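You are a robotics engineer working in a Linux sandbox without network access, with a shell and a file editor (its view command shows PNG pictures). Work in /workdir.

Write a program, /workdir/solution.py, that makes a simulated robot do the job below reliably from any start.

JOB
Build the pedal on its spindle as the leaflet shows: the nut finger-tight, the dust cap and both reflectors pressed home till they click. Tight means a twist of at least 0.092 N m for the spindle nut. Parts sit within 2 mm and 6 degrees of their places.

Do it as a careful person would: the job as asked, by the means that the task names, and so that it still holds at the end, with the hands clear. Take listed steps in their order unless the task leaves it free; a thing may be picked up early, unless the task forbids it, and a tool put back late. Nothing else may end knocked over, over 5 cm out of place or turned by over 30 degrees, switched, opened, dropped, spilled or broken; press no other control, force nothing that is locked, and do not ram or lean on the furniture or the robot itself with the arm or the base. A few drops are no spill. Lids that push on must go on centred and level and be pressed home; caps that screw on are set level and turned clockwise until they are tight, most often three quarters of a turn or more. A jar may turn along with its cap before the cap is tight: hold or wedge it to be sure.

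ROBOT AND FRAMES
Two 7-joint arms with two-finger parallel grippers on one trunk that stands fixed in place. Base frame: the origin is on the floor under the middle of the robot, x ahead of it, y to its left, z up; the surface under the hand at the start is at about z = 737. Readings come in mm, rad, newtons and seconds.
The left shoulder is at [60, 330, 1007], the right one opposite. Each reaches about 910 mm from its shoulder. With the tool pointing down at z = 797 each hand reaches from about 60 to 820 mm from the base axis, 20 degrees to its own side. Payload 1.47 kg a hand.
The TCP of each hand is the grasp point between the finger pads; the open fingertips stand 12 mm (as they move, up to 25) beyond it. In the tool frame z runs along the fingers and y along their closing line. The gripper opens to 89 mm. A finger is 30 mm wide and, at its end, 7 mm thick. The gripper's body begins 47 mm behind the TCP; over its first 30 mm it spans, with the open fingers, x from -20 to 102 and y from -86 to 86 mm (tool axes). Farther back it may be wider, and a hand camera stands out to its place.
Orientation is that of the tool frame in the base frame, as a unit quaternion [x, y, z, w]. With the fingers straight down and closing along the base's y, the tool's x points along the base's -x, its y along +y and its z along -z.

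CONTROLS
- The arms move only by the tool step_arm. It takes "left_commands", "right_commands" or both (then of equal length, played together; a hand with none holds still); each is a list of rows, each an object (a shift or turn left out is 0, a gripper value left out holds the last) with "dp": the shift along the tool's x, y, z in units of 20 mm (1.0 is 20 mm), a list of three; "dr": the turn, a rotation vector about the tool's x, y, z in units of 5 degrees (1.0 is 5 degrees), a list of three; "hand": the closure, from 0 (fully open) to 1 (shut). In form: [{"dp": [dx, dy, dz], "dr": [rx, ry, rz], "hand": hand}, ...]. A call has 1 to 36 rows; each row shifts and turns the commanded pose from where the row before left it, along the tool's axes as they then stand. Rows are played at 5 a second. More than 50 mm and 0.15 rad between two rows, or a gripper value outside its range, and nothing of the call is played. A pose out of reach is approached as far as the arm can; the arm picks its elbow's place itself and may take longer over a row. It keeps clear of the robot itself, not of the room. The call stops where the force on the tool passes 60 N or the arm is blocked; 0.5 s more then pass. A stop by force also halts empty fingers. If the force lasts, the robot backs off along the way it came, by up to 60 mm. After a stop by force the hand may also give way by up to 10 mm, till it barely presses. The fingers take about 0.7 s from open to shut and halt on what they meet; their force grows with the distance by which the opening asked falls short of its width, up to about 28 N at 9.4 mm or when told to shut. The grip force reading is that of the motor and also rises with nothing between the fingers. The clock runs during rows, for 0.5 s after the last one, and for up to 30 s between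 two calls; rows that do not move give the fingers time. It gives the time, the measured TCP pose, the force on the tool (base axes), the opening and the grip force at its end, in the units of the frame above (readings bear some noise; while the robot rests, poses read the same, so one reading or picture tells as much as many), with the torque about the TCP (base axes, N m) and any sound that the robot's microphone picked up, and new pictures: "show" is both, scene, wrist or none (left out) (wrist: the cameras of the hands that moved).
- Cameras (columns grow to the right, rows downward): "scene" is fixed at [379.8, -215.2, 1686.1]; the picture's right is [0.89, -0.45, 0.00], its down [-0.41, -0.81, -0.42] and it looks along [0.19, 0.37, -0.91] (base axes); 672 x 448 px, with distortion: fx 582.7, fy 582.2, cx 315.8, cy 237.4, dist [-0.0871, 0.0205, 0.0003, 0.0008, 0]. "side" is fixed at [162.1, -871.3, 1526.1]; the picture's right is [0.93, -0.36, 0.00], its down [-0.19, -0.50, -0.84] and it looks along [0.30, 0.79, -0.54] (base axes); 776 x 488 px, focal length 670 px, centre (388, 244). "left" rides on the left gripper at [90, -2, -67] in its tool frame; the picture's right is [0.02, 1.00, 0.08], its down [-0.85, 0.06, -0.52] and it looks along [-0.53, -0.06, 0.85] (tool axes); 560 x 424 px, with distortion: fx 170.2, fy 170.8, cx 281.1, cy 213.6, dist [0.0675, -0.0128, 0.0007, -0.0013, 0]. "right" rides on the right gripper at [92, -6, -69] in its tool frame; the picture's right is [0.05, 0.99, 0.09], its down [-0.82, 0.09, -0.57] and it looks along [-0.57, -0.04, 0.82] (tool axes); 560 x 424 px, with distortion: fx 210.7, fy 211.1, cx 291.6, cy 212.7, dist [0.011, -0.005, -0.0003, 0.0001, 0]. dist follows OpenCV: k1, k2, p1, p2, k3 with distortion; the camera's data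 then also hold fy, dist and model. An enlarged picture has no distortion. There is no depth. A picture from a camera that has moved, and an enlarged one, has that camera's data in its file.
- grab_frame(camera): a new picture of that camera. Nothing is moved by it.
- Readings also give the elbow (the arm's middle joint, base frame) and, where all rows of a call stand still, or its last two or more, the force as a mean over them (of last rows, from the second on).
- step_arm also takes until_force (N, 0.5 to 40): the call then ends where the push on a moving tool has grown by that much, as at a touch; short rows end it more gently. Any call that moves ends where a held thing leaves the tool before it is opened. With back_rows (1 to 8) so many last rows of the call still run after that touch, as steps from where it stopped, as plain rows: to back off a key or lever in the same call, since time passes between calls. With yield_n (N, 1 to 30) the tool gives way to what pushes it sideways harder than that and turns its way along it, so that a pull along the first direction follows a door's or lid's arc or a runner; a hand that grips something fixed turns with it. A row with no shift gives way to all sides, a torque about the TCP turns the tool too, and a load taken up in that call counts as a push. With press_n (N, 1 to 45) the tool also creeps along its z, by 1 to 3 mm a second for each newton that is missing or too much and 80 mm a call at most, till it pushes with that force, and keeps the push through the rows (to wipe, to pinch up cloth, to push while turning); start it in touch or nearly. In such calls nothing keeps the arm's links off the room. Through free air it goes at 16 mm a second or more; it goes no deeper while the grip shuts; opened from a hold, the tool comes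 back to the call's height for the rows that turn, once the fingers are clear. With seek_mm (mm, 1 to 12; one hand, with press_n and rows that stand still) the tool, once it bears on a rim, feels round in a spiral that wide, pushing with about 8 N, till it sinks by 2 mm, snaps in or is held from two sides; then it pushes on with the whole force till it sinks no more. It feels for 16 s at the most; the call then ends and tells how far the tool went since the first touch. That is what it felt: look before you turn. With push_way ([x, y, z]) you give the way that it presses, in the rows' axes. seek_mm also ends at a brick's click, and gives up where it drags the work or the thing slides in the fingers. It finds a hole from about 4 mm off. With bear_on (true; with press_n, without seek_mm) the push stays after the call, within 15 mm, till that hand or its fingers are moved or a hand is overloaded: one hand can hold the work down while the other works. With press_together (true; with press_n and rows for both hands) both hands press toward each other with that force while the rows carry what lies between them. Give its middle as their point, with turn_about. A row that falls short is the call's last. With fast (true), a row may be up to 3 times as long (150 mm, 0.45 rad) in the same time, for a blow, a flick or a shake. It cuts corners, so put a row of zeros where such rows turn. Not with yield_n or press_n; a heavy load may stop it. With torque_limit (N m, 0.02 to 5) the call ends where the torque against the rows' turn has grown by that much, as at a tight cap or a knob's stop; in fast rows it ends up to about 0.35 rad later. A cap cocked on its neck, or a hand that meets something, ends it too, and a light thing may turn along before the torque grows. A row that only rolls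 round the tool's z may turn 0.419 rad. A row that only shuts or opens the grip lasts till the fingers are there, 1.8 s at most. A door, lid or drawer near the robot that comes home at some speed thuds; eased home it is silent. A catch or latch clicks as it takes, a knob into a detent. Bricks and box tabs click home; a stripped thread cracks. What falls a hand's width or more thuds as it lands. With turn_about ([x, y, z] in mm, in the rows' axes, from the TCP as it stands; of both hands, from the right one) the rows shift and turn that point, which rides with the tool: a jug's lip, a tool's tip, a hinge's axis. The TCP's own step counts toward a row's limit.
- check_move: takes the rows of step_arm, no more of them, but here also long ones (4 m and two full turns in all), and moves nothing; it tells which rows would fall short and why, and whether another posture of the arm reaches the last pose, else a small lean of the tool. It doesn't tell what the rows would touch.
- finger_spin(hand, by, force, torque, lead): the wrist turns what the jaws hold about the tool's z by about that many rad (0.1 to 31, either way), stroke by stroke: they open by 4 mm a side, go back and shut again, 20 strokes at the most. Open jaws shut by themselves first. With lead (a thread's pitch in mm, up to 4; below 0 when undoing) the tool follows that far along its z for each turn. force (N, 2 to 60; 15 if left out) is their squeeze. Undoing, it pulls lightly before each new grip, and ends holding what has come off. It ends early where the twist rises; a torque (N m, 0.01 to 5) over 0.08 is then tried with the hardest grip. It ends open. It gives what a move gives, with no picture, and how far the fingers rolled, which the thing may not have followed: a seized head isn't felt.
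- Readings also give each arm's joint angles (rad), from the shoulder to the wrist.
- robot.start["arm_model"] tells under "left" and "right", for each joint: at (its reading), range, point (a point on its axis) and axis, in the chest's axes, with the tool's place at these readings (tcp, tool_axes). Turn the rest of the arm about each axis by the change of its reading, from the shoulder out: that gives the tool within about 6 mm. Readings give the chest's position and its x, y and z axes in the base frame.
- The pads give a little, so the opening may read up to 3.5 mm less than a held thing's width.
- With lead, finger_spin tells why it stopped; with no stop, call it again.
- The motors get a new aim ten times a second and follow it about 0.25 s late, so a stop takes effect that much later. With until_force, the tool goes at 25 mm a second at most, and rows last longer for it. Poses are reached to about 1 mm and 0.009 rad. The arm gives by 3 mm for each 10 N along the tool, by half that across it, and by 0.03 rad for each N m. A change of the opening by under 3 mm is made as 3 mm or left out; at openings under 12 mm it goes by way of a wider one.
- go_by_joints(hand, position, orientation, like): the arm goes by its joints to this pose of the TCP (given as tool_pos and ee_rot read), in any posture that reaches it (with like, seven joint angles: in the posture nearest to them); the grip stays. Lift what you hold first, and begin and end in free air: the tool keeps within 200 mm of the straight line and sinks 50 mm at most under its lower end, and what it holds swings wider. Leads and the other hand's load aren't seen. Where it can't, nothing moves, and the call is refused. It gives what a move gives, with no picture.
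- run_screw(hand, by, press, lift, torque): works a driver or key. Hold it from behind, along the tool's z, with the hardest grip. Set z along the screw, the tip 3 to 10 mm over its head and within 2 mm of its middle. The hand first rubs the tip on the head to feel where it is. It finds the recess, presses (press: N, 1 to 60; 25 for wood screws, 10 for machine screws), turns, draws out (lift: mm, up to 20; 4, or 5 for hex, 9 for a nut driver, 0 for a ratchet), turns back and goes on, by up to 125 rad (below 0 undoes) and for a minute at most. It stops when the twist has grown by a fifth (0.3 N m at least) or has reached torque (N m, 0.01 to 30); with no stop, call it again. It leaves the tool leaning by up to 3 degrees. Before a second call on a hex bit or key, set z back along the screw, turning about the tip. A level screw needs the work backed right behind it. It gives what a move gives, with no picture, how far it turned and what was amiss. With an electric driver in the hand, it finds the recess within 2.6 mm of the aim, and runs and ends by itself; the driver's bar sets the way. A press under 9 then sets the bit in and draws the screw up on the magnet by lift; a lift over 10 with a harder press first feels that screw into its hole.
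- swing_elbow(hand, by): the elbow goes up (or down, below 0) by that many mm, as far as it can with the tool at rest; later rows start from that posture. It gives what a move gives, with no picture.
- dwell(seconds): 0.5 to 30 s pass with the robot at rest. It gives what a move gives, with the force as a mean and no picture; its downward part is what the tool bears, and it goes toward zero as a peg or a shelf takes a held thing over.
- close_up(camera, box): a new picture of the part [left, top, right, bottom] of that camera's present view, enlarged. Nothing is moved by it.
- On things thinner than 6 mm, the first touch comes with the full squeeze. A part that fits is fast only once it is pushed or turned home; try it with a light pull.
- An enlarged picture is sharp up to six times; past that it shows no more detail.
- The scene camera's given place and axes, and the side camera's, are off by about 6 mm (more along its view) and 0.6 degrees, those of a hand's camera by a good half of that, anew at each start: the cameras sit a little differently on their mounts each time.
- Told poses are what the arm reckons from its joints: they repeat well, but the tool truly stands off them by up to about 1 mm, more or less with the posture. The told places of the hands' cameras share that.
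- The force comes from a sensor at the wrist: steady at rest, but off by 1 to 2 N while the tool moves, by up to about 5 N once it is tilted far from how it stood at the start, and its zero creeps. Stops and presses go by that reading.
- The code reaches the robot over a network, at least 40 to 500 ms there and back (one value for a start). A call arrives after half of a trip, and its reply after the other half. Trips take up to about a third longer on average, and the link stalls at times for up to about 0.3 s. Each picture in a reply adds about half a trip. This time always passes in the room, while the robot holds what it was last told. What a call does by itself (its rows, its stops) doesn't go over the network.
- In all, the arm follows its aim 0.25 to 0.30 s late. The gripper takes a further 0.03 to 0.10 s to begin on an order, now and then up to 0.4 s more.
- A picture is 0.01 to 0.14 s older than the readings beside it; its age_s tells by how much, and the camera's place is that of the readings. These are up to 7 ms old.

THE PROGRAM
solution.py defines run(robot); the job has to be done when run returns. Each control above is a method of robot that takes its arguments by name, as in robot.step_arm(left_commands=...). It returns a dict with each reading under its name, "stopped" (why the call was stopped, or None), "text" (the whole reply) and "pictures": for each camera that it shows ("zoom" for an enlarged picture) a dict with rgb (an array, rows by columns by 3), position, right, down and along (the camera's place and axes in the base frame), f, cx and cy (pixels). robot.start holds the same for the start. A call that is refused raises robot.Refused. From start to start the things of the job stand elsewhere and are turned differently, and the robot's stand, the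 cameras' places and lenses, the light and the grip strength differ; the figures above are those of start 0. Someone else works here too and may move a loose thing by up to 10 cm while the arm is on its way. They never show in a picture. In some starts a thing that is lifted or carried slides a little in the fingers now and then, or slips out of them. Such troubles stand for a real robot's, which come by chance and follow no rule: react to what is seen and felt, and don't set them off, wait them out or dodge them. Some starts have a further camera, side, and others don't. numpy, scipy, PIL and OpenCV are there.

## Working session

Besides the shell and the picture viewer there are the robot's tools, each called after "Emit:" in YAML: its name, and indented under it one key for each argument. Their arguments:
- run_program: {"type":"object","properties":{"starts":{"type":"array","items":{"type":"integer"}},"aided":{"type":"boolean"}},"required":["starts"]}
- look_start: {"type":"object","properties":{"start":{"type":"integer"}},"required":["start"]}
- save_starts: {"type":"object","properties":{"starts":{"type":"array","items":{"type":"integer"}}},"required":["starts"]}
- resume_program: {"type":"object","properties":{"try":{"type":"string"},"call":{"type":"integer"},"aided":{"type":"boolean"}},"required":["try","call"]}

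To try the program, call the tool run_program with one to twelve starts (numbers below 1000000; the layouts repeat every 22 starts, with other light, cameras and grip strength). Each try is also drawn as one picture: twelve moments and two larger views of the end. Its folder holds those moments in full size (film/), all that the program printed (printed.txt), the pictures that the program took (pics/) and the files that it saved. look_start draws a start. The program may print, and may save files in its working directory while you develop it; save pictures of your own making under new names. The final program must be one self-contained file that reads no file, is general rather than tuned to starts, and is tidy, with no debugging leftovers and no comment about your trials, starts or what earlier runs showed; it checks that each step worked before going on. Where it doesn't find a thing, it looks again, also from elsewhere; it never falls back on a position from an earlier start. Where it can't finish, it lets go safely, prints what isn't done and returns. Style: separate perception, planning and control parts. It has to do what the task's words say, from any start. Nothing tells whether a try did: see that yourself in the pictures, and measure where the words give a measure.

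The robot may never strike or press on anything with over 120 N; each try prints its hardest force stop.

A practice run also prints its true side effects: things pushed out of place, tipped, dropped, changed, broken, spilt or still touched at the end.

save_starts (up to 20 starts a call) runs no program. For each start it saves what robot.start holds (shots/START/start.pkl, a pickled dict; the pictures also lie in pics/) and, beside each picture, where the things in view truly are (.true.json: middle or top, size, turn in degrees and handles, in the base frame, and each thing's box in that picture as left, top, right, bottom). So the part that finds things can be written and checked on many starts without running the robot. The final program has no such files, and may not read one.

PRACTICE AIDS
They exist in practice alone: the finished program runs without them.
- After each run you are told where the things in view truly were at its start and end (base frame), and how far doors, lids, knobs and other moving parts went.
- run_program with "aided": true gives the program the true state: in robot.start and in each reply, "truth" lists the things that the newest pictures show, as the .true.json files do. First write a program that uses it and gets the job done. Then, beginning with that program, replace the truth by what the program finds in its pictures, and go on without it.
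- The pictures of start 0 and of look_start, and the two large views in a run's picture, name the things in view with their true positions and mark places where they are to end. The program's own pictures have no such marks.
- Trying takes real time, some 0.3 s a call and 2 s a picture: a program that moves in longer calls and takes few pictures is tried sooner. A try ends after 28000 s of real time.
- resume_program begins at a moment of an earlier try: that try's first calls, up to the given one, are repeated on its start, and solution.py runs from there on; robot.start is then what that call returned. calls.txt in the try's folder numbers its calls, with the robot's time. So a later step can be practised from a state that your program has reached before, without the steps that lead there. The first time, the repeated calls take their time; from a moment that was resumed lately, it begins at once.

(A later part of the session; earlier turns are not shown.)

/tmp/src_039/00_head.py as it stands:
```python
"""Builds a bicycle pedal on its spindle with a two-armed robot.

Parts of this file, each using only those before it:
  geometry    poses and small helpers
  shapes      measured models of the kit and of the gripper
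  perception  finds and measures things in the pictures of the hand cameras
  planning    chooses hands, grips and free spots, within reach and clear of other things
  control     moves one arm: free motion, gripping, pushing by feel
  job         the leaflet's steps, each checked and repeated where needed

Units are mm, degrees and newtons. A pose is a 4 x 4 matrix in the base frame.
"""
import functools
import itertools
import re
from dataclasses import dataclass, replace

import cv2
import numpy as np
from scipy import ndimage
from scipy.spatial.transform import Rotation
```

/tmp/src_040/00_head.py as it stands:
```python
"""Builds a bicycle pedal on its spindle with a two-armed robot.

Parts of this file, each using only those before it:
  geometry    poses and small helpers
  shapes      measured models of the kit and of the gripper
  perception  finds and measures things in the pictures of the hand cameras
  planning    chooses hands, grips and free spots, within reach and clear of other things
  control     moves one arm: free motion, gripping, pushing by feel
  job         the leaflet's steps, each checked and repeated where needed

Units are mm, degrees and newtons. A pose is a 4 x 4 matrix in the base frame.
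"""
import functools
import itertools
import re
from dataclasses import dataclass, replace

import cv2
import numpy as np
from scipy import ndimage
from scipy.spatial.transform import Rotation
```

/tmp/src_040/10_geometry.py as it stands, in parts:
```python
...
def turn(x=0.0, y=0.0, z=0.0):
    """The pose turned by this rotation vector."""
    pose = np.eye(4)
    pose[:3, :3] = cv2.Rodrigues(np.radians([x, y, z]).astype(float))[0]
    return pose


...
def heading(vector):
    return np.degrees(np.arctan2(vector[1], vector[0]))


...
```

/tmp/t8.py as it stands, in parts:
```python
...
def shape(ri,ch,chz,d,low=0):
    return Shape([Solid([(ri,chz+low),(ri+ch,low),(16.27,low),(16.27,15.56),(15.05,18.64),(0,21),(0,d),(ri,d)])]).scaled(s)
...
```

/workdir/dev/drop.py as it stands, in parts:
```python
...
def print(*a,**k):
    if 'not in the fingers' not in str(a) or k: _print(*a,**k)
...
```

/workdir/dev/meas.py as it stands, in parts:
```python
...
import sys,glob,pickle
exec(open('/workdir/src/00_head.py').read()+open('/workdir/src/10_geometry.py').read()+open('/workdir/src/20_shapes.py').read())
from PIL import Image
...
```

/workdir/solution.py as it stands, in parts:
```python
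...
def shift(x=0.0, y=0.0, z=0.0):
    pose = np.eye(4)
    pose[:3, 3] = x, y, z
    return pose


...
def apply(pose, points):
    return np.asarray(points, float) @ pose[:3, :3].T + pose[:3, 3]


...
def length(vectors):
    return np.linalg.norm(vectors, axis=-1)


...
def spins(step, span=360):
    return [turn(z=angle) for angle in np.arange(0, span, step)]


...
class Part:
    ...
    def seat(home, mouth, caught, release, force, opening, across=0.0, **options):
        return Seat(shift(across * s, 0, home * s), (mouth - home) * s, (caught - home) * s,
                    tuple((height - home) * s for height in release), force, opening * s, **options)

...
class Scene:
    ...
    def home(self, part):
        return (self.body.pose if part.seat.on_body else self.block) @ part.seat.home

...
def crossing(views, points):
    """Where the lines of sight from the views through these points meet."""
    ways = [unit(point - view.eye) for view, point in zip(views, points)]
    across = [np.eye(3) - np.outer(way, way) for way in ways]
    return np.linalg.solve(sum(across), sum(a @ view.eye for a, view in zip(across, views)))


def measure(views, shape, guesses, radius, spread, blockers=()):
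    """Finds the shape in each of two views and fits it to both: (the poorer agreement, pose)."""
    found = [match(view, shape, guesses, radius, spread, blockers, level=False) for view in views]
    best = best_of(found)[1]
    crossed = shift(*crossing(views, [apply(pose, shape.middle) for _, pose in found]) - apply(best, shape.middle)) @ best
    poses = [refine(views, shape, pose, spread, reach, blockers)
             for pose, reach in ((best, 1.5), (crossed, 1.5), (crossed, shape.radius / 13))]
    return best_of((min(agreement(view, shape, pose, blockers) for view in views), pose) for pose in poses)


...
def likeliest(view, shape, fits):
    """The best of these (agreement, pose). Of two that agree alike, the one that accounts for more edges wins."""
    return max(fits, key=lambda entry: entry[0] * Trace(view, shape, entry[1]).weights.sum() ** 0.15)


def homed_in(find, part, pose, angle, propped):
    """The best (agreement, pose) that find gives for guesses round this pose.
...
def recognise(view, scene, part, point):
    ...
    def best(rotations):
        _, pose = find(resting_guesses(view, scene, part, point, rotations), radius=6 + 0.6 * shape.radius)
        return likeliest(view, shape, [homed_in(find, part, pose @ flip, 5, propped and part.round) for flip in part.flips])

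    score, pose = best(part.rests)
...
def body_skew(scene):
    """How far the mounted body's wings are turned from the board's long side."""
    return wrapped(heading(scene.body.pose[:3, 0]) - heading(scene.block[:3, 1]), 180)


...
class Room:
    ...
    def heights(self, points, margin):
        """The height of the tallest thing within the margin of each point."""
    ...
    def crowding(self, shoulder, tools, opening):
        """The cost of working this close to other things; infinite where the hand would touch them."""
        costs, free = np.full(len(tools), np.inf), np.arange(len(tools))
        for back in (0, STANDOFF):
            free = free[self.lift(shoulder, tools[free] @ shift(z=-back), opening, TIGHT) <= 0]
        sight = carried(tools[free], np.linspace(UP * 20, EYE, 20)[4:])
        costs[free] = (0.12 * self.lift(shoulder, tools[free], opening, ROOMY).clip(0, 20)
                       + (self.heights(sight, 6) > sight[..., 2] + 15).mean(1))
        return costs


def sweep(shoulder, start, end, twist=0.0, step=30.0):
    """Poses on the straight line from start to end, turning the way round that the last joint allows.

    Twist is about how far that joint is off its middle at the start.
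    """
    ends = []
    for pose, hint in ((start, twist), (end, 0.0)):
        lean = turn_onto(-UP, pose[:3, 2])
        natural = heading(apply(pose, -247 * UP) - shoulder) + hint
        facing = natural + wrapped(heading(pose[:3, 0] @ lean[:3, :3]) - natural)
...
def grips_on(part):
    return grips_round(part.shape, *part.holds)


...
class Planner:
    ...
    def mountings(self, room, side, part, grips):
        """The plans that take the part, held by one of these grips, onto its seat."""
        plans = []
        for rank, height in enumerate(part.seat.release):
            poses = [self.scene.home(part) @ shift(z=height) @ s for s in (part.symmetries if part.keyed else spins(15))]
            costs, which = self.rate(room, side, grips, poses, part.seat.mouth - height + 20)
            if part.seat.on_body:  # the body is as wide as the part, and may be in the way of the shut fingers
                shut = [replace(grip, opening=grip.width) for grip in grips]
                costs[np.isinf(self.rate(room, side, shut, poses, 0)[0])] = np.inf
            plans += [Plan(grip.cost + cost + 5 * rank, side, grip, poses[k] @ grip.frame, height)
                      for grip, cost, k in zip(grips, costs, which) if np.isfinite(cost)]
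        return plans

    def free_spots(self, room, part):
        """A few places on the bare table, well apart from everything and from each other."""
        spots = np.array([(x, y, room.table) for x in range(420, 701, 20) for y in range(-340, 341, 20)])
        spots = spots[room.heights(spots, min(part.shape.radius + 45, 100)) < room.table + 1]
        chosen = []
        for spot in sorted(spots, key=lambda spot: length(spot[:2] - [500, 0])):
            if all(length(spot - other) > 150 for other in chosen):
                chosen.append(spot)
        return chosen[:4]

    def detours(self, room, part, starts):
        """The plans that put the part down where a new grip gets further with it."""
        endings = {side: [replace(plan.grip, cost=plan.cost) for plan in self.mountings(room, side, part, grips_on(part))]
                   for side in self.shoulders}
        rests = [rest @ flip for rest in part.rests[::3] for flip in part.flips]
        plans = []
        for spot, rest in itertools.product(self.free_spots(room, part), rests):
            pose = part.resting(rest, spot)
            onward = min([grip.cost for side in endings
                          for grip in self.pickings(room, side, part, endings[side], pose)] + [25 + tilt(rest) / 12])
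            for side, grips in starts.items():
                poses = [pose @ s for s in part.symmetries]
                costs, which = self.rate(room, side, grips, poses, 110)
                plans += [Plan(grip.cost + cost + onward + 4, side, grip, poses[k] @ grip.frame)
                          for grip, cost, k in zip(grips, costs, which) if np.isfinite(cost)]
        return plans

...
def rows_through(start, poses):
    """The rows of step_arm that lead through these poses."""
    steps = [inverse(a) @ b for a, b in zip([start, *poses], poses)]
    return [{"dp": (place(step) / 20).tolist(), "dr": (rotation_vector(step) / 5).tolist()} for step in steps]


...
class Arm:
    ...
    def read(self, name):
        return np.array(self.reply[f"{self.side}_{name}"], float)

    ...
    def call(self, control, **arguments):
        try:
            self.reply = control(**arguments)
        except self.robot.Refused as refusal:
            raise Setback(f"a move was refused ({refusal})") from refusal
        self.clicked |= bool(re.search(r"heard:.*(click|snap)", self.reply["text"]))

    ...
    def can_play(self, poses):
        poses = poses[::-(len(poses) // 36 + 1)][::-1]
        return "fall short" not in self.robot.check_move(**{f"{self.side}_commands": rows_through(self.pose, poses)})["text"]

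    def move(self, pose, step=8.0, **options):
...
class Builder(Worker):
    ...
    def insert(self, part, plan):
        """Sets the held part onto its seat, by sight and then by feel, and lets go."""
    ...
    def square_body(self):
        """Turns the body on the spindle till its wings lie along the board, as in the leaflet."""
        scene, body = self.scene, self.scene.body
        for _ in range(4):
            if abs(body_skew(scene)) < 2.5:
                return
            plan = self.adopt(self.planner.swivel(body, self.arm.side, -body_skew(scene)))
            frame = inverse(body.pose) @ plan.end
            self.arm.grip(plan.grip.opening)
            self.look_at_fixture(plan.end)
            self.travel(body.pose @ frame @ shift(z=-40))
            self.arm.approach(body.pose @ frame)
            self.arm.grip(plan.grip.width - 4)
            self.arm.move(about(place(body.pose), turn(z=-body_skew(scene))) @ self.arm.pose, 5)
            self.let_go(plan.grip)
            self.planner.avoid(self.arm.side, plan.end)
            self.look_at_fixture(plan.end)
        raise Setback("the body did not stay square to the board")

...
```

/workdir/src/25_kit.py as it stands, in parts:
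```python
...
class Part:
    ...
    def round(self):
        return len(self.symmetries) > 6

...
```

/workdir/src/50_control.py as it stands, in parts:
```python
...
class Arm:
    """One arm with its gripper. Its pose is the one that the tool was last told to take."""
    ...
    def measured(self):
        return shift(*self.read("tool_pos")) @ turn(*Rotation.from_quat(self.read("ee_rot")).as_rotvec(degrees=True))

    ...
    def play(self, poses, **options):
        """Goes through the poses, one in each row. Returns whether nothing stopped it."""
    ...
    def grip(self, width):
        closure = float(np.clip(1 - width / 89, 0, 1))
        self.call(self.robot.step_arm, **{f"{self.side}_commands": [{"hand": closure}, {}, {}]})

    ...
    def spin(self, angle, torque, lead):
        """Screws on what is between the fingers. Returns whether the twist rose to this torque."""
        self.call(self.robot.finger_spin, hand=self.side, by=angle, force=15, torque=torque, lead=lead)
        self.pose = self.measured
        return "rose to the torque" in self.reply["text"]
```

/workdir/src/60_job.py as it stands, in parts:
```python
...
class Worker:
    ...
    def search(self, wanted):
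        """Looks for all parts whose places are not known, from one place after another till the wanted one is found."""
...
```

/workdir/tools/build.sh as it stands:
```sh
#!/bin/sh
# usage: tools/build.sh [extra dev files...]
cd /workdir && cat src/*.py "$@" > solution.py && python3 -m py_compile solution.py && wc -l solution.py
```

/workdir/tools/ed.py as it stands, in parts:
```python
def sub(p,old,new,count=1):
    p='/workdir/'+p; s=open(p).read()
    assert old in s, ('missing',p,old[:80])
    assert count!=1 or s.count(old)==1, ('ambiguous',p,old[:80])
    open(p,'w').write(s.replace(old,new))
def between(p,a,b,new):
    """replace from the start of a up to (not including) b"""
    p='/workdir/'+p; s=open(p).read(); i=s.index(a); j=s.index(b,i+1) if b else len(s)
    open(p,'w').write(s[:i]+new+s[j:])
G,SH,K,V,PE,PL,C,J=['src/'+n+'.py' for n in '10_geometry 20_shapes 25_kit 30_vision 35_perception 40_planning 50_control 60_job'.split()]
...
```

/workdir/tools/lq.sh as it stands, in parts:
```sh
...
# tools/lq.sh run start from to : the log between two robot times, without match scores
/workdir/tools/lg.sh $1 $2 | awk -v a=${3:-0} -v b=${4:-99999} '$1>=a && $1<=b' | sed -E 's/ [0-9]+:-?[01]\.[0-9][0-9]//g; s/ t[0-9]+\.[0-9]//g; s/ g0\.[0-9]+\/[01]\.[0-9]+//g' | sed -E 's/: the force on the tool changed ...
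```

```bash
cd /workdir && python3 - <<'EOF'
import sys; sys.path.insert(0,'/workdir/tools')
from ed import *
H='src/00_head.py'
sub(H,'''  shapes      measured models of the kit and of the gripper
''','''  shapes      models of the parts, the block, the board and the gripper
  kit         where each part belongs and how it may be held; the scene as far as it is known
''')
sub(PE,'''    crossed = shift(*crossing(views, [apply(pose, shape.middle) for _, pose in found]) - apply(best, shape.middle)) @ best
''','''    middle = crossing(views, [apply(pose, shape.middle) for _, pose in found])
    crossed = shift(*middle - apply(best, shape.middle)) @ best
''')
sub(PE,'''        return likeliest(view, shape, [homed_in(find, part, pose @ flip, 5, propped and part.round) for flip in part.flips])
''','''        fits = [homed_in(find, part, pose @ flip, 5, propped and part.round) for flip in part.flips]
        return likeliest(view, shape, fits)
''')
sub(PL,'''        plans = []
        for rank, height in enumerate(part.seat.release):
            poses = [self.scene.home(part) @ shift(z=height) @ s for s in (part.symmetries if part.keyed else spins(15))]
''','''        plans, turns = [], part.symmetries if part.keyed else spins(15)
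        for rank, height in enumerate(part.seat.release):
            poses = [self.scene.home(part) @ shift(z=height) @ spin for spin in turns]
''')
sub(PL,'''        endings = {side: [replace(plan.grip, cost=plan.cost) for plan in self.mountings(room, side, part, grips_on(part))]
                   for side in self.shoulders}
''','''        endings = {side: [replace(plan.grip, cost=plan.cost)
                          for plan in self.mountings(room, side, part, grips_on(part))] for side in self.shoulders}
''')
between(PL,'    def free_spots(self, room, part):','    def detours(','')
sub(PL,'''                       + (self.heights(sight, 6) > sight[..., 2] + 15).mean(1))
        return costs
''','''                       + (self.heights(sight, 6) > sight[..., 2] + 15).mean(1))
        return costs

    def free_spots(self, part):
        """A few places for the part on the bare table, well apart from everything and from each other."""
        spots = np.array([(x, y, self.table) for x in range(420, 701, 20) for y in range(-340, 341, 20)])
        spots = spots[self.heights(spots, min(part.shape.radius + 45, 100)) < self.table + 1]
        chosen = []
        for spot in sorted(spots, key=lambda spot: length(spot[:2] - [500, 0])):
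            if all(length(spot - other) > 150 for other in chosen):
                chosen.append(spot)
        return chosen[:4]
''')
sub(PL,'self.free_spots(room, part)','room.free_spots(part)')
sub(C,'''        poses = poses[::-(len(poses) // 36 + 1)][::-1]
        return "fall short" not in self.robot.check_move(**{f"{self.side}_commands": rows_through(self.pose, poses)})["text"]
''','''        """Whether the arm could go through these poses, judged by as many of them as fit into one call."""
        rows = rows_through(self.pose, poses[::-(len(poses) // 36 + 1)][::-1])
        try:
            return "fall short" not in self.robot.check_move(**{f"{self.side}_commands": rows})["text"]
        except self.robot.Refused:
            return False
''')
sub(PE,'''    """How far the mounted body's wings are turned from the board's long side."""''',
'''    """How far the mounted body is turned from lying square on the block, with its wings along the board."""''')
sub(J,'''"""Turns the body on the spindle till its wings lie along the board, as in the leaflet."""''','''"""Turns the body on the spindle till it lies square on the block, as in the leaflet."""''')
sub(J,'the body did not stay square to the board','the body did not stay square on the block')
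for f in ('src/20_shapes.py','src/30_vision.py'):
    s=open(f).read(); open(f,'w').write('\n'+s)
EOF
tools/build.sh; awk 'length>120 {print FNR": "length}' solution.py; tools/build.sh dev/log.py; cp -r src src_044.bak
```

```text
2204 solution.py
2299 solution.py
```

Emit:
run_program:
  starts: [151,148,150,156,157,159,160,161,162,165,173,185]

```text
start 151: the program ran to its end; ended at 1203 s after 833 calls; force stops 0; side effects: none; picture: runs/044_start151/film.png
truly, at the start (base frame, mm): pedal seal middle [574.0, -113.0, 758.0], turned -88.0 degrees; red sealed bearing middle [599.0, 155.0, 759.0], turned 73.0 degrees; pedal body middle [639.0, -127.0, 787.0], turned 160.0 degrees; green sealed bearing middle [665.0, 149.0, 760.0], turned -96.0 degrees; spindle nut middle [571.0, 47.0, 753.0], turned 160.0 degrees; dust cap middle [825.0, -181.0, 748.0], turned -125.0 degrees; pedal reflector middle [715.0, -111.0, 773.0], turned 77.0 degrees; pedal reflector middle [741.0, -114.0, 773.0], turned 93.0 degrees; spindle block middle [638.0, 17.0, 811.0], turned -96.0 degrees; pedal board middle [666.0, 14.0, 750.0], turned -96.0 degrees
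truly, at the end (base frame, mm): pedal seal middle [641.0, 17.0, 788.0], turned -3.0 degrees; red sealed bearing middle [641.0, 17.0, 792.0], turned 56.0 degrees; pedal body middle [641.0, 17.0, 825.0], turned -96.0 degrees; green sealed bearing middle [641.0, 18.0, 860.0], turned -101.0 degrees; spindle nut middle [641.0, 17.0, 868.0], turned 179.0 degrees; dust cap middle [641.0, 18.0, 868.0], turned -105.0 degrees; pedal reflector middle [645.0, 56.0, 828.0], turned 84.0 degrees; pedal reflector middle [637.0, -21.0, 828.0], turned 83.0 degrees
seal: fitted
red bearing: fitted
body: fitted
green bearing: fitted
nut: fitted
dust cap: fitted
first reflector: fitted
second reflector: fitted
real 1516 cpu 142 views 112 elbow 374.0

start 148: the program ran to its end; ended at 1483 s after 950 calls; force stops 0; side effects: none; picture: runs/044_start148/film.png
truly, at the start (base frame, mm): pedal seal middle [586.0, -199.0, 763.0], turned -93.0 degrees; red sealed bearing middle [546.0, 82.0, 764.0], turned -103.0 degrees; pedal body middle [559.0, 191.0, 781.0], turned 94.0 degrees; green sealed bearing middle [614.0, 92.0, 764.0], turned 112.0 degrees; spindle nut middle [700.0, -178.0, 757.0], turned -158.0 degrees; dust cap middle [527.0, 12.0, 763.0], turned 105.0 degrees; pedal reflector middle [739.0, -119.0, 778.0], turned 97.0 degrees; pedal reflector middle [756.0, -159.0, 778.0], turned 115.0 degrees; spindle block middle [619.0, -51.0, 818.0], turned -82.0 degrees; pedal board middle [648.0, -46.0, 754.0], turned -82.0 degrees
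truly, at the end (base frame, mm): pedal seal middle [623.0, -49.0, 794.0], turned -92.0 degrees; red sealed bearing middle [622.0, -49.0, 799.0], turned -150.0 degrees; pedal body middle [622.0, -49.0, 833.0], turned 97.0 degrees; green sealed bearing middle [622.0, -49.0, 870.0], turned 104.0 degrees; spindle nut middle [622.0, -49.0, 878.0], turned -78.0 degrees; dust cap middle [622.0, -49.0, 879.0], turned 101.0 degrees; pedal reflector middle [627.0, -90.0, 836.0], turned 94.0 degrees; pedal reflector middle [617.0, -8.0, 837.0], turned 100.0 degrees
seal: fitted
red bearing: fitted
body: fitted
green bearing: fitted
nut: fitted
dust cap: fitted
first reflector: fitted
second reflector: fitted
real 1730 cpu 152 views 107 elbow 340.0

start 150: the program ran to its end; ended at 1357 s after 880 calls; force stops 0; side effects: none; picture: runs/044_start150/film.png
truly, at the start (base frame, mm): pedal seal middle [602.0, 231.0, 756.0], turned -94.0 degrees; red sealed bearing middle [564.0, -44.0, 757.0], turned 113.0 degrees; pedal body middle [791.0, 227.0, 785.0], turned -101.0 degrees; green sealed bearing middle [667.0, 222.0, 757.0], turned 83.0 degrees; spindle nut middle [639.0, 184.0, 751.0], turned -137.0 degrees; dust cap middle [576.0, -147.0, 745.0], turned 58.0 degrees; pedal reflector middle [707.0, -46.0, 771.0], turned -107.0 degrees; pedal reflector middle [713.0, -87.0, 771.0], turned 93.0 degrees; spindle block middle [635.0, 87.0, 810.0], turned -98.0 degrees; pedal board middle [663.0, 83.0, 747.0], turned -98.0 degrees
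truly, at the end (base frame, mm): pedal seal middle [637.0, 86.0, 786.0], turned -121.0 degrees; red sealed bearing middle [637.0, 86.0, 791.0], turned 111.0 degrees; pedal body middle [638.0, 86.0, 825.0], turned -112.0 degrees; green sealed bearing middle [637.0, 86.0, 860.0], turned 54.0 degrees; spindle nut middle [637.0, 86.0, 869.0], turned 74.0 degrees; dust cap middle [637.0, 86.0, 869.0], turned 81.0 degrees; pedal reflector middle [622.0, 49.0, 827.0], turned -112.0 degrees; pedal reflector middle [653.0, 123.0, 828.0], turned -112.0 degrees
seal: fitted
red bearing: fitted
body: fitted
green bearing: fitted
nut: it could not be taken from where it was last seen
nut: fitted
dust cap: fitted
first reflector: it has turned in the fingers
first reflector: it could not be taken from where it was last seen
first reflector: it has turned in the fingers
first reflector: the left hand did not get where it was sent
first reflector: fitted
second reflector: fitted
real 1636 cpu 184 views 135 elbow 522.0

start 156: the program ran to its end; ended at 1297 s after 879 calls; force stops 0; side effects: none; picture: runs/044_start156/film.png
truly, at the start (base frame, mm): pedal seal middle [673.0, 142.0, 758.0], turned 71.0 degrees; red sealed bearing middle [606.0, 143.0, 759.0], turned -91.0 degrees; pedal body middle [616.0, 237.0, 777.0], turned -144.0 degrees; green sealed bearing middle [603.0, -141.0, 760.0], turned 87.0 degrees; spindle nut middle [518.0, 87.0, 741.0], turned 93.0 degrees; dust cap middle [516.0, 159.0, 747.0], turned 60.0 degrees; pedal reflector middle [754.0, -126.0, 774.0], turned 80.0 degrees; pedal reflector middle [759.0, -168.0, 774.0], turned 72.0 degrees; spindle block middle [659.0, 0.0, 814.0], turned -91.0 degrees; pedal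 board middle [688.0, 0.0, 750.0], turned -91.0 degrees
truly, at the end (base frame, mm): pedal seal middle [662.0, 2.0, 790.0], turned 43.0 degrees; red sealed bearing middle [662.0, 3.0, 795.0], turned -105.0 degrees; pedal body middle [662.0, 2.0, 829.0], turned 80.0 degrees; green sealed bearing middle [662.0, 2.0, 866.0], turned 110.0 degrees; spindle nut middle [662.0, 2.0, 874.0], turned 104.0 degrees; dust cap middle [662.0, 3.0, 875.0], turned 44.0 degrees; pedal reflector middle [669.0, 43.0, 832.0], turned 81.0 degrees; pedal reflector middle [655.0, -38.0, 832.0], turned 80.0 degrees
seal: fitted
red bearing: fitted
body: fitted
green bearing: fitted
nut: fitted
dust cap: fitted
first reflector: fitted
second reflector: fitted
real 1609 cpu 146 views 102 elbow 436.0

start 157: the program ran to its end; ended at 1958 s after 1438 calls; force stops 0; side effects: none; picture: runs/044_start157/film.png
truly, at the start (base frame, mm): pedal seal middle [550.0, 58.0, 757.0], turned 88.0 degrees; red sealed bearing middle [616.0, 65.0, 758.0], turned -98.0 degrees; pedal body middle [475.0, 119.0, 774.0], turned 155.0 degrees; green sealed bearing middle [586.0, -210.0, 758.0], turned -65.0 degrees; spindle nut middle [674.0, 19.0, 752.0], turned -121.0 degrees; dust cap middle [721.0, -54.0, 757.0], turned -51.0 degrees; pedal reflector middle [723.0, -135.0, 772.0], turned 88.0 degrees; pedal reflector middle [750.0, -214.0, 772.0], turned 86.0 degrees; spindle block middle [619.0, -69.0, 809.0], turned -82.0 degrees; pedal board middle [647.0, -66.0, 748.0], turned -82.0 degrees
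truly, at the end (base frame, mm): pedal seal middle [624.0, -67.0, 787.0], turned 69.0 degrees; red sealed bearing middle [624.0, -67.0, 791.0], turned -62.0 degrees; pedal body middle [624.0, -67.0, 824.0], turned 89.0 degrees; green sealed bearing middle [624.0, -67.0, 859.0], turned -102.0 degrees; spindle nut middle [624.0, -67.0, 867.0], turned 147.0 degrees; dust cap middle [624.0, -67.0, 867.0], turned -88.0 degrees; pedal reflector middle [623.0, -106.0, 827.0], turned 86.0 degrees; pedal reflector middle [625.0, -28.0, 827.0], turned 91.0 degrees
seal: fitted
red bearing: fitted
body: fitted
green bearing: fitted
nut: fitted
dust cap: fitted
first reflector: fitted
second reflector: the second reflector is not in the fingers
second reflector: fitted
real 2509 cpu 203 views 137 elbow 373.9

start 159: the program ran to its end; ended at 1213 s after 721 calls; force stops 0; side effects: none; picture: runs/044_start159/film.png
truly, at the start (base frame, mm): pedal seal middle [571.0, -69.0, 769.0], turned 76.0 degrees; red sealed bearing middle [565.0, 199.0, 770.0], turned 70.0 degrees; pedal body middle [738.0, -156.0, 787.0], turned -108.0 degrees; green sealed bearing middle [630.0, 201.0, 770.0], turned 90.0 degrees; spindle nut middle [614.0, 226.0, 764.0], turned -61.0 degrees; dust cap middle [632.0, -151.0, 758.0], turned 67.0 degrees; pedal reflector middle [718.0, -38.0, 784.0], turned 97.0 degrees; pedal reflector middle [724.0, -69.0, 784.0], turned 91.0 degrees; spindle block middle [619.0, 66.0, 821.0], turned -89.0 degrees; pedal board middle [647.0, 67.0, 761.0], turned -89.0 degrees
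truly, at the end (base frame, mm): pedal seal middle [621.0, 67.0, 799.0], turned 83.0 degrees; red sealed bearing middle [621.0, 67.0, 803.0], turned 47.0 degrees; pedal body middle [621.0, 67.0, 836.0], turned -91.0 degrees; green sealed bearing middle [621.0, 66.0, 870.0], turned 108.0 degrees; spindle nut middle [621.0, 67.0, 878.0], turned -141.0 degrees; dust cap middle [621.0, 66.0, 879.0], turned 81.0 degrees; pedal reflector middle [622.0, 106.0, 839.0], turned 90.0 degrees; pedal reflector middle [620.0, 28.0, 838.0], turned 88.0 degrees
seal: fitted
red bearing: fitted
body: fitted
green bearing: fitted
nut: fitted
dust cap: fitted
first reflector: fitted
second reflector: fitted
real 1507 cpu 153 views 103 elbow 491.2

start 160: the program ran to its end; ended at 1092 s after 651 calls; force stops 0; side effects: none; picture: runs/044_start160/film.png
truly, at the start (base frame, mm): pedal seal middle [556.0, 37.0, 770.0], turned -82.0 degrees; red sealed bearing middle [540.0, 311.0, 771.0], turned -85.0 degrees; pedal body middle [602.0, 356.0, 799.0], turned 7.0 degrees; green sealed bearing middle [605.0, 315.0, 772.0], turned 107.0 degrees; spindle nut middle [668.0, 47.0, 765.0], turned -36.0 degrees; dust cap middle [743.0, 286.0, 771.0], turned 77.0 degrees; pedal reflector middle [693.0, 83.0, 785.0], turned 94.0 degrees; pedal reflector middle [693.0, 33.0, 785.0], turned 107.0 degrees; spindle block middle [600.0, 177.0, 824.0], turned -87.0 degrees; pedal board middle [628.0, 179.0, 762.0], turned -87.0 degrees
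truly, at the end (base frame, mm): pedal seal middle [601.0, 177.0, 800.0], turned -75.0 degrees; red sealed bearing middle [601.0, 177.0, 805.0], turned 30.0 degrees; pedal body middle [601.0, 177.0, 838.0], turned -103.0 degrees; green sealed bearing middle [601.0, 177.0, 874.0], turned 85.0 degrees; spindle nut middle [601.0, 177.0, 882.0], turned 21.0 degrees; dust cap middle [601.0, 177.0, 882.0], turned 94.0 degrees; pedal reflector middle [610.0, 215.0, 841.0], turned 79.0 degrees; pedal reflector middle [593.0, 138.0, 841.0], turned 76.0 degrees; spindle block middle [601.0, 177.0, 824.0], turned -101.0 degrees; pedal board middle [629.0, 178.0, 762.0], turned -87.0 degrees
seal: fitted
red bearing: fitted
body: fitted
green bearing: fitted
nut: fitted
dust cap: fitted
first reflector: fitted
second reflector: fitted
real 1360 cpu 127 views 97 elbow 461.0

start 161: the program ran to its end; ended at 1287 s after 895 calls; force stops 0; side effects: none; picture: runs/044_start161/film.png
truly, at the start (base frame, mm): pedal seal middle [587.0, 75.0, 770.0], turned 107.0 degrees; red sealed bearing middle [590.0, -205.0, 771.0], turned -80.0 degrees; pedal body middle [559.0, 157.0, 788.0], turned 24.0 degrees; green sealed bearing middle [654.0, 76.0, 771.0], turned -71.0 degrees; spindle nut middle [634.0, -289.0, 753.0], turned -50.0 degrees; dust cap middle [514.0, -107.0, 759.0], turned 66.0 degrees; pedal reflector middle [727.0, -168.0, 785.0], turned 93.0 degrees; pedal reflector middle [745.0, -223.0, 785.0], turned -78.0 degrees; spindle block middle [642.0, -64.0, 824.0], turned -89.0 degrees
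truly, at the end (base frame, mm): pedal seal middle [639.0, -64.0, 801.0], turned 138.0 degrees; red sealed bearing middle [639.0, -64.0, 805.0], turned -110.0 degrees; pedal body middle [639.0, -64.0, 839.0], turned -91.0 degrees; green sealed bearing middle [639.0, -64.0, 876.0], turned -50.0 degrees; spindle nut middle [639.0, -64.0, 884.0], turned -18.0 degrees; dust cap middle [639.0, -64.0, 884.0], turned 127.0 degrees; pedal reflector middle [640.0, -24.0, 842.0], turned 91.0 degrees; pedal reflector middle [638.0, -105.0, 842.0], turned -94.0 degrees
seal: fitted
red bearing: fitted
body: fitted
green bearing: fitted
nut: fitted
dust cap: fitted
first reflector: the first reflector is not in the fingers
first reflector: it could not be taken from where it was last seen
first reflector: fitted
second reflector: fitted
real 1643 cpu 165 views 126 elbow 379.1

start 162: the program ran to its end; ended at 1196 s after 725 calls; force stops 0; side effects: none; picture: runs/044_start162/film.png
truly, at the start (base frame, mm): pedal seal middle [576.0, -236.0, 756.0], turned -101.0 degrees; red sealed bearing middle [555.0, 50.0, 757.0], turned -77.0 degrees; pedal body middle [746.0, -18.0, 787.0], turned 32.0 degrees; green sealed bearing middle [624.0, 55.0, 758.0], turned -79.0 degrees; spindle nut middle [487.0, -139.0, 739.0], turned 74.0 degrees; dust cap middle [524.0, -29.0, 757.0], turned -19.0 degrees; pedal reflector middle [751.0, -160.0, 772.0], turned 110.0 degrees; pedal reflector middle [722.0, -211.0, 772.0], turned 110.0 degrees; spindle block middle [620.0, -90.0, 812.0], turned -86.0 degrees
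truly, at the end (base frame, mm): pedal seal middle [621.0, -89.0, 788.0], turned -95.0 degrees; red sealed bearing middle [620.0, -89.0, 793.0], turned -80.0 degrees; pedal body middle [621.0, -89.0, 827.0], turned 95.0 degrees; green sealed bearing middle [621.0, -90.0, 865.0], turned -95.0 degrees; spindle nut middle [620.0, -90.0, 873.0], turned -111.0 degrees; dust cap middle [621.0, -90.0, 874.0], turned 1.0 degrees; pedal reflector middle [617.0, -48.0, 831.0], turned 96.0 degrees; pedal reflector middle [624.0, -131.0, 830.0], turned 92.0 degrees
seal: fitted
red bearing: fitted
body: fitted
green bearing: fitted
nut: fitted
dust cap: fitted
first reflector: fitted
second reflector: fitted
real 1514 cpu 153 views 105 elbow 346.2

start 165: the program ran to its end; ended at 1327 s after 870 calls; force stops 0; side effects: none; picture: runs/044_start165/film.png
truly, at the start (base frame, mm): pedal seal middle [508.0, -100.0, 769.0], turned 90.0 degrees; red sealed bearing middle [600.0, 169.0, 770.0], turned 83.0 degrees; pedal body middle [696.0, -64.0, 799.0], turned 113.0 degrees; green sealed bearing middle [663.0, 147.0, 770.0], turned 63.0 degrees; spindle nut middle [766.0, 86.0, 763.0], turned 81.0 degrees; dust cap middle [488.0, 128.0, 758.0], turned 150.0 degrees; pedal reflector middle [653.0, -119.0, 784.0], turned 70.0 degrees; pedal reflector middle [641.0, -142.0, 784.0], turned 81.0 degrees; spindle block middle [604.0, 18.0, 824.0], turned -109.0 degrees; pedal board middle [632.0, 8.0, 760.0], turned -109.0 degrees
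truly, at the end (base frame, mm): pedal seal middle [613.0, 22.0, 800.0], turned 40.0 degrees; red sealed bearing middle [614.0, 22.0, 805.0], turned 44.0 degrees; pedal body middle [614.0, 22.0, 839.0], turned 51.0 degrees; green sealed bearing middle [614.0, 22.0, 876.0], turned 19.0 degrees; spindle nut middle [613.0, 22.0, 884.0], turned -64.0 degrees; dust cap middle [613.0, 22.0, 885.0], turned 150.0 degrees; pedal reflector middle [588.0, -10.0, 842.0], turned 51.0 degrees; pedal reflector middle [639.0, 54.0, 843.0], turned 51.0 degrees
seal: fitted
red bearing: fitted
body: fitted
green bearing: fitted
nut: fitted
dust cap: fitted
first reflector: the spindle did not show where it was
first reflector: fitted
second reflector: fitted
real 1617 cpu 192 views 119 elbow 372.8

start 173: the program ran to its end; ended at 1366 s after 773 calls; force stops 0; side effects: none; picture: runs/044_start173/film.png
truly, at the start (base frame, mm): pedal seal middle [574.0, -112.0, 758.0], turned -88.0 degrees; red sealed bearing middle [599.0, 155.0, 759.0], turned 73.0 degrees; pedal body middle [639.0, -127.0, 787.0], turned 160.0 degrees; green sealed bearing middle [665.0, 149.0, 760.0], turned -96.0 degrees; spindle nut middle [571.0, 47.0, 753.0], turned 160.0 degrees; dust cap middle [825.0, -181.0, 748.0], turned -125.0 degrees; pedal reflector middle [715.0, -111.0, 773.0], turned 77.0 degrees; pedal reflector middle [741.0, -114.0, 773.0], turned 93.0 degrees; spindle block middle [638.0, 17.0, 811.0], turned -96.0 degrees; pedal board middle [666.0, 14.0, 750.0], turned -96.0 degrees
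truly, at the end (base frame, mm): pedal seal middle [639.0, 19.0, 788.0], turned -80.0 degrees; red sealed bearing middle [639.0, 19.0, 792.0], turned 64.0 degrees; pedal body middle [639.0, 19.0, 825.0], turned -107.0 degrees; green sealed bearing middle [639.0, 19.0, 860.0], turned -109.0 degrees; spindle nut middle [639.0, 19.0, 868.0], turned 168.0 degrees; dust cap middle [639.0, 19.0, 868.0], turned -97.0 degrees; pedal reflector middle [651.0, 56.0, 828.0], turned 73.0 degrees; pedal reflector middle [628.0, -18.0, 828.0], turned 73.0 degrees
seal: fitted
red bearing: fitted
body: fitted
green bearing: fitted
nut: fitted
dust cap: fitted
first reflector: fitted
second reflector: fitted
real 1686 cpu 145 views 101 elbow 365.0

start 185: the program ran to its end; ended at 1852 s after 1118 calls; force stops 0; side effects: none; picture: runs/044_start185/film.png
truly, at the start (base frame, mm): pedal seal middle [590.0, 107.0, 752.0], turned 96.0 degrees; red sealed bearing middle [589.0, -162.0, 753.0], turned -89.0 degrees; pedal body middle [669.0, 207.0, 769.0], turned -129.0 degrees; green sealed bearing middle [655.0, 108.0, 753.0], turned -89.0 degrees; spindle nut middle [504.0, 133.0, 735.0], turned -42.0 degrees; dust cap middle [850.0, 64.0, 745.0], turned 135.0 degrees; pedal reflector middle [738.0, -100.0, 766.0], turned -94.0 degrees; pedal reflector middle [732.0, -189.0, 766.0], turned 83.0 degrees; spindle block middle [641.0, -27.0, 804.0], turned -90.0 degrees; pedal board middle [669.0, -27.0, 743.0], turned -90.0 degrees
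truly, at the end (base frame, mm): pedal seal middle [644.0, -27.0, 781.0], turned 59.0 degrees; red sealed bearing middle [644.0, -27.0, 786.0], turned -101.0 degrees; pedal body middle [644.0, -27.0, 819.0], turned 74.0 degrees; green sealed bearing middle [644.0, -27.0, 853.0], turned -114.0 degrees; spindle nut middle [644.0, -27.0, 861.0], turned 78.0 degrees; dust cap middle [644.0, -27.0, 862.0], turned 63.0 degrees; pedal reflector middle [654.0, 10.0, 821.0], turned -106.0 degrees; pedal reflector middle [633.0, -65.0, 822.0], turned 74.0 degrees
seal: fitted
red bearing: fitted
body: the spindle did not show where it was
body: the spindle did not show where it was
body: fitted
green bearing: fitted
nut: fitted
dust cap: fitted
first reflector: fitted
second reflector: fitted
real 2258 cpu 230 views 138 elbow 420.0
```

```bash
cd /workdir; grep -l crack runs/04*/log.txt; python3 - <<'EOF'
import glob,re
for f in sorted(glob.glob('runs/04[014]_start*/log.txt')):
    L=open(f).read().split('\n'); Y=[]; ev=None; sp=[]
    for l in L:
        m=re.search(r'fixture True \[.*?\] yaw (\S+)',l)
        if m: Y.append(float(m.group(1)))
        if 'fingers rolled' in l:
            sp.append(re.search(r'rolled: (\S+?)\'',l).group(1)+'/'+re.search(r'strokes: (\d+)',l).group(1)+('!' if 'rose to the torque' in l else '?' if 'stopped' in l else ''))
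            if ev is None: ev=len(Y)
    if ev: print(f[5:-8],f'before {Y[ev-1]-Y[0]:5.1f} tighten {Y[ev]-Y[ev-1]:5.1f} after {Y[-1]-Y[ev]:5.1f}',' '.join(sp))
EOF
```

```text
040_start114 before  -0.1 tighten   0.0 after   0.0 17.977/7 16.04/8!
040_start126 before   0.0 tighten  -0.1 after   0.0 19.199/7 18.85/7 3.892/4!
040_start128 before   0.0 tighten   0.0 after  -0.1 17.279/7 18.85/7 8.535/5!
040_start134 before   0.1 tighten -11.0 after   0.0 19.024/7 18.85/7 4.974/4!
040_start135 before   0.2 tighten   0.0 after -13.5 19.024/7 18.85/7 7.208/5!
040_start137 before   0.1 tighten  -0.1 after   0.3 17.977/7 12.497/8 1.1/3!
040_start138 before   0.0 tighten  -8.3 after  -1.6 18.5/7 16.354/8!
040_start139 before   0.0 tighten   0.0 after  -0.1 18.151/7 12.601/7!
040_start140 before  -0.1 tighten -12.2 after   0.0 19.024/7 18.85/7 1.571/3!
040_start143 before  -0.1 tighten   0.0 after  -0.3 19.024/7 14.102/7!
040_start145 before   0.0 tighten  -0.1 after   0.1 18.151/7 17.034/8!
040_start97 before  -0.1 tighten   0.1 after  -0.1 18.151/7 16.685/8!
041_start146 before  -0.5 tighten  -0.1 after   0.1 19.024/7 13.683/8 0.035/2!
041_start147 before  -0.5 tighten  -0.1 after   0.0 19.199/7 18.326/8 0.017/2!
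041_start149 before  -0.4 tighten   0.0 after  -0.1 18.85/7 12.462/7!
041_start154 before  -0.3 tighten   0.0 after   0.1 18.151/7 12.619/7!
041_start155 before   0.0 tighten  -0.1 after  -0.1 18.151/7 18.85/7 1.641/3!
041_start158 before   0.1 tighten   0.0 after   0.0 18.151/7 15.743/8!
041_start163 before   0.0 tighten   0.0 after   0.1 19.024/7 16.005/8!
041_start164 before   0.1 tighten   0.0 after   0.0 19.199/7 14.382/7!
041_start166 before   0.0 tighten   0.0 after  -0.1 18.326/7 18.85/7 5.428/4!
041_start167 before  -0.3 tighten   0.1 after   0.0 19.373/7 16.005/8!
041_start176 before  -0.3 tighten  -0.1 after   0.1 18.326/7 12.427/7!
044_start148 before   0.0 tighten  -0.1 after   0.0 18.85/7 18.85/7 4.032/4!
044_start150 before   0.0 tighten -15.8 after  -0.3 18.151/7 18.85/7 7.732/5!
044_start151 before   0.0 tighten   0.0 after   0.0 18.675/7 18.675/7 1.501/3!
044_start156 before  -0.2 tighten  -8.5 after   0.0 19.199/7 18.85/7 4.782/4!
044_start157 before   0.3 tighten -11.3 after   0.0 19.199/7 18.85/7 7.156/5!
044_start159 before   0.0 tighten   0.0 after   0.0 17.977/7 14.539/7!
044_start160 before  -0.1 tighten -14.4 after   0.0 18.326/7 16.72/8!
044_start161 before   0.6 tighten   0.0 after   0.1 18.151/7 11.781/6!
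044_start162 before   0.0 tighten   0.1 after  -0.1 19.024/7 18.675/7 1.466/3!
044_start165 before  -0.4 tighten -19.7 after  -0.1 19.199/7 14.032/8!
044_start173 before  -0.1 tighten -11.0 after  -0.1 17.453/7 18.85/7 2.321/3!
044_start185 before   0.0 tighten -15.4 after   0.0 18.151/7 16.72/8!
```

```bash
cd /workdir && grep -B1 finger_spin runs/044_start165/calls.txt; grep -B1 finger_spin runs/044_start150/calls.txt; grep "rolled" runs/044_start165/log.txt | cut -c1-330; cat > dev/_probe.py <<'EOF'

def run(robot):
    side = "left" if robot.start["left_tool_pos"][2] < robot.start["right_tool_pos"][2] else "right"
    arm = Arm(robot, side)
    def show(n):
        ex=[l[:150] for l in arm.reply['text'].split('\n') if l and not l.startswith(('left','right','chest','time_s','stops so far','hardest press'))]
        r = robot.grab_frame(camera="scene"); r2 = robot.grab_frame(camera=side)
        T={t['name']:t for t in r.get('truth',[])+r2.get('truth',[])}
        print(n, arm.reply['time_s'], round(heading(arm.measured[:3,0]),1), arm.measured[2,3], arm.width, arm.read('torque'), ex, [(k,t['yaw']) for k,t in T.items() if 'block' in k or 'nut' in k or 'seal' == k[-4:] or 'body' in k])
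    show(0)
    arm.spin(31, 0.05, 1.25); show(1)
    arm.spin(31, 0.13, 1.25); show(2)
    arm.spin(31, 0.13, 1.25); show(3)
EOF
tools/build.sh dev/_probe.py
```

```text
625 816.4 s step_arm
626 876.1 s finger_spin
627 948.9 s finger_spin
550 710.1 s step_arm
551 770.4 s finger_spin
552 839.4 s finger_spin
553 882.7 s finger_spin
[1098/114/876]    reply left ['fingers rolled: 19.199', 'strokes: 7'] [613.  21. 908.] face -25 lean -0 roll -0 w 19.8 F [0.6 0.3 0.3]
[1189/114/949]    reply left ['fingers rolled: 14.032', 'strokes: 8', 'stopped: the twist at the wrist rose to the torque asked for'] [613.  22. 906.] face 116 lean 0 roll 0 w 19.8 F [ 0.  -0.1  1. ]
2217 solution.py
```

Emit:
resume_program:
  try: "044_start165"
  call: 626
  aided: true

```text
start 165: the program ran to its end; ended at 964 s after 11 calls; force stops 0; side effects: the hand isn't clear of outer bearing; picture: runs/045_start165/film.png
truly, at the start (base frame, mm): pedal seal middle [508.0, -100.0, 769.0], turned 90.0 degrees; red sealed bearing middle [600.0, 169.0, 770.0], turned 83.0 degrees; pedal body middle [696.0, -64.0, 799.0], turned 113.0 degrees; green sealed bearing middle [663.0, 147.0, 770.0], turned 63.0 degrees; spindle nut middle [766.0, 86.0, 763.0], turned 81.0 degrees; dust cap middle [488.0, 128.0, 758.0], turned 150.0 degrees; pedal reflector middle [653.0, -119.0, 784.0], turned 70.0 degrees; pedal reflector middle [641.0, -142.0, 784.0], turned 81.0 degrees; spindle block middle [604.0, 18.0, 824.0], turned -109.0 degrees; pedal board middle [632.0, 8.0, 760.0], turned -109.0 degrees
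truly, at the end (base frame, mm): pedal seal middle [613.0, 22.0, 800.0], turned 48.0 degrees; red sealed bearing middle [614.0, 22.0, 805.0], turned 51.0 degrees; pedal body middle [614.0, 22.0, 839.0], turned 57.0 degrees; green sealed bearing middle [614.0, 22.0, 876.0], turned 27.0 degrees; spindle nut middle [613.0, 22.0, 884.0], turned -59.0 degrees; dust cap middle [488.0, 128.0, 758.0], turned 150.0 degrees; pedal reflector middle [662.0, -115.0, 784.0], turned 69.0 degrees; pedal reflector middle [650.0, -138.0, 784.0], turned 81.0 degrees; spindle block middle [613.0, 22.0, 824.0], turned -121.0 degrees; pedal board middle [641.0, 12.0, 760.0], turned -109.0 degrees; pedal leaflet middle [920.0, -65.0, 874.0], turned -95.0 degrees
0 876.1 155.0 908.4 19.8 [-0.02  0.08  0.01] ['fingers rolled: 19.199', 'strokes: 7'] [('pedal seal', 60.0), ('pedal body', 69.0), ('spindle nut', 35.0), ('spindle block', -109.0)]
1 939.7 -36.8 906.3 19.8 [0.05 0.06 0.  ] ['fingers rolled: 13.491', 'strokes: 7', 'stopped: the twist at the wrist rose to the torque asked for'] [('pedal seal', 60.0), ('pedal body', 69.0), ('spindle nut', -37.0), ('spindle block', -109.0)]
2 951.4 -50.1 906.2 19.8 [0.04 0.05 0.01] ['fingers rolled: 0.035', 'strokes: 2', 'stopped: the twist at the wrist rose to the torque asked for'] [('pedal seal', 55.0), ('pedal body', 64.0), ('spindle nut', -50.0), ('spindle block', -114.0)]
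3 963.2 -58.6 906.3 19.8 [0.04 0.07 0.01] ['fingers rolled: 0.035', 'strokes: 2', 'stopped: the twist at the wrist rose to the torque asked for'] [('pedal seal', 48.0), ('pedal body', 57.0), ('spindle nut', -59.0), ('spindle block', -121.0)]
```

```bash
cd /workdir && python3 - <<'EOF'
s=open('dev/_probe.py').read()
s=s[:s.index('    arm.spin(31, 0.13')]+'''    print(arm.reply['stopped'], arm.twist)
    start, zero = arm.pose, arm.read("torque")[2]
    arm.grip(0); show('shut')
    for angle in np.arange(1.5, 24, 1.5):
        arm.play([start @ turn(z=angle)]); show(angle)
    arm.grip(22); show('open')
'''
s=s.replace("'block' in k or 'nut' in k or 'seal' == k[-4:] or 'body' in k","'block' in k or 'nut' in k").replace("(k,t['yaw'])","t['yaw']")
open('dev/_probe.py','w').write(s)
EOF
tools/build.sh dev/_probe.py
```

```text
2221 solution.py
```

Emit:
resume_program:
  try: "044_start165"
  call: 626
  aided: true

```text
start 165: the program ran to its end; ended at 963 s after 56 calls; force stops 0; side effects: the hand isn't clear of outer bearing; picture: runs/046_start165/film.png
truly, at the start (base frame, mm): pedal seal middle [508.0, -100.0, 769.0], turned 90.0 degrees; red sealed bearing middle [600.0, 169.0, 770.0], turned 83.0 degrees; pedal body middle [696.0, -64.0, 799.0], turned 113.0 degrees; green sealed bearing middle [663.0, 147.0, 770.0], turned 63.0 degrees; spindle nut middle [766.0, 86.0, 763.0], turned 81.0 degrees; dust cap middle [488.0, 128.0, 758.0], turned 150.0 degrees; pedal reflector middle [653.0, -119.0, 784.0], turned 70.0 degrees; pedal reflector middle [641.0, -142.0, 784.0], turned 81.0 degrees; spindle block middle [604.0, 18.0, 824.0], turned -109.0 degrees; pedal board middle [632.0, 8.0, 760.0], turned -109.0 degrees
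truly, at the end (base frame, mm): pedal body middle [614.0, 22.0, 839.0], turned 62.0 degrees; green sealed bearing middle [614.0, 22.0, 876.0], turned 32.0 degrees; spindle nut middle [613.0, 22.0, 884.0], turned -55.0 degrees; dust cap middle [488.0, 128.0, 758.0], turned 150.0 degrees; pedal reflector middle [662.0, -115.0, 784.0], turned 69.0 degrees; pedal reflector middle [650.0, -138.0, 784.0], turned 81.0 degrees; spindle block middle [613.0, 22.0, 824.0], turned -116.0 degrees; pedal board middle [641.0, 12.0, 760.0], turned -109.0 degrees; pedal leaflet middle [920.0, -65.0, 874.0], turned -95.0 degrees
0 876.1 155.0 908.4 19.8 [-0.02  0.08  0.01] ['fingers rolled: 19.199', 'strokes: 7'] [35.0, -109.0]
1 939.7 -36.8 906.3 19.8 [0.05 0.06 0.  ] ['fingers rolled: 13.491', 'strokes: 7', 'stopped: the twist at the wrist rose to the torque asked for'] [-37.0, -109.0]
the twist at the wrist rose to the torque asked for -5.385803274229739
shut 941.6 -36.8 906.3 12.8 [0.03 0.02 0.  ] [] [-37.0, -109.0]
1.5 942.9 -38.3 906.3 12.8 [0.04 0.01 0.1 ] [] [-38.0, -109.0]
3.0 944.2 -39.6 906.2 12.8 [0.02 0.05 0.09] [] [-40.0, -109.0]
4.5 945.5 -41.4 906.2 12.8 [0.04 0.09 0.1 ] [] [-42.0, -109.0]
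6.0 946.8 -42.8 906.3 12.8 [0.03 0.04 0.11] [] [-43.0, -109.0]
7.5 948.3 -44.2 906.2 12.8 [0.05 0.02 0.11] [] [-44.0, -109.0]
9.0 949.6 -45.6 906.2 12.8 [ 0.08 -0.04  0.1 ] [] [-46.0, -109.0]
10.5 950.9 -47.0 906.2 12.8 [ 0.06 -0.03  0.1 ] [] [-47.0, -109.0]
12.0 952.1 -48.7 906.2 12.8 [0.04 0.05 0.22] [] [-48.0, -109.0]
13.5 953.4 -50.1 906.2 12.8 [0.04 0.01 0.26] [] [-49.0, -109.0]
15.0 954.7 -51.6 906.2 12.8 [0.08 0.08 0.25] [] [-50.0, -111.0]
16.5 956.0 -53.0 906.2 12.8 [0.04 0.06 0.24] [] [-51.0, -112.0]
18.0 957.3 -54.7 906.2 12.8 [0.05 0.22 0.23] [] [-52.0, -113.0]
19.5 958.5 -56.0 906.2 13.1 [0.13 0.17 0.2 ] [] [-53.0, -114.0]
21.0 959.8 -57.6 906.2 13.1 [0.05 0.26 0.23] [] [-54.0, -115.0]
22.5 961.1 -59.1 906.2 13.1 [0.02 0.27 0.25] [] [-55.0, -116.0]
open 963.0 -59.6 906.2 22.1 [0.04 0.08 0.01] [] [-55.0, -116.0]
```

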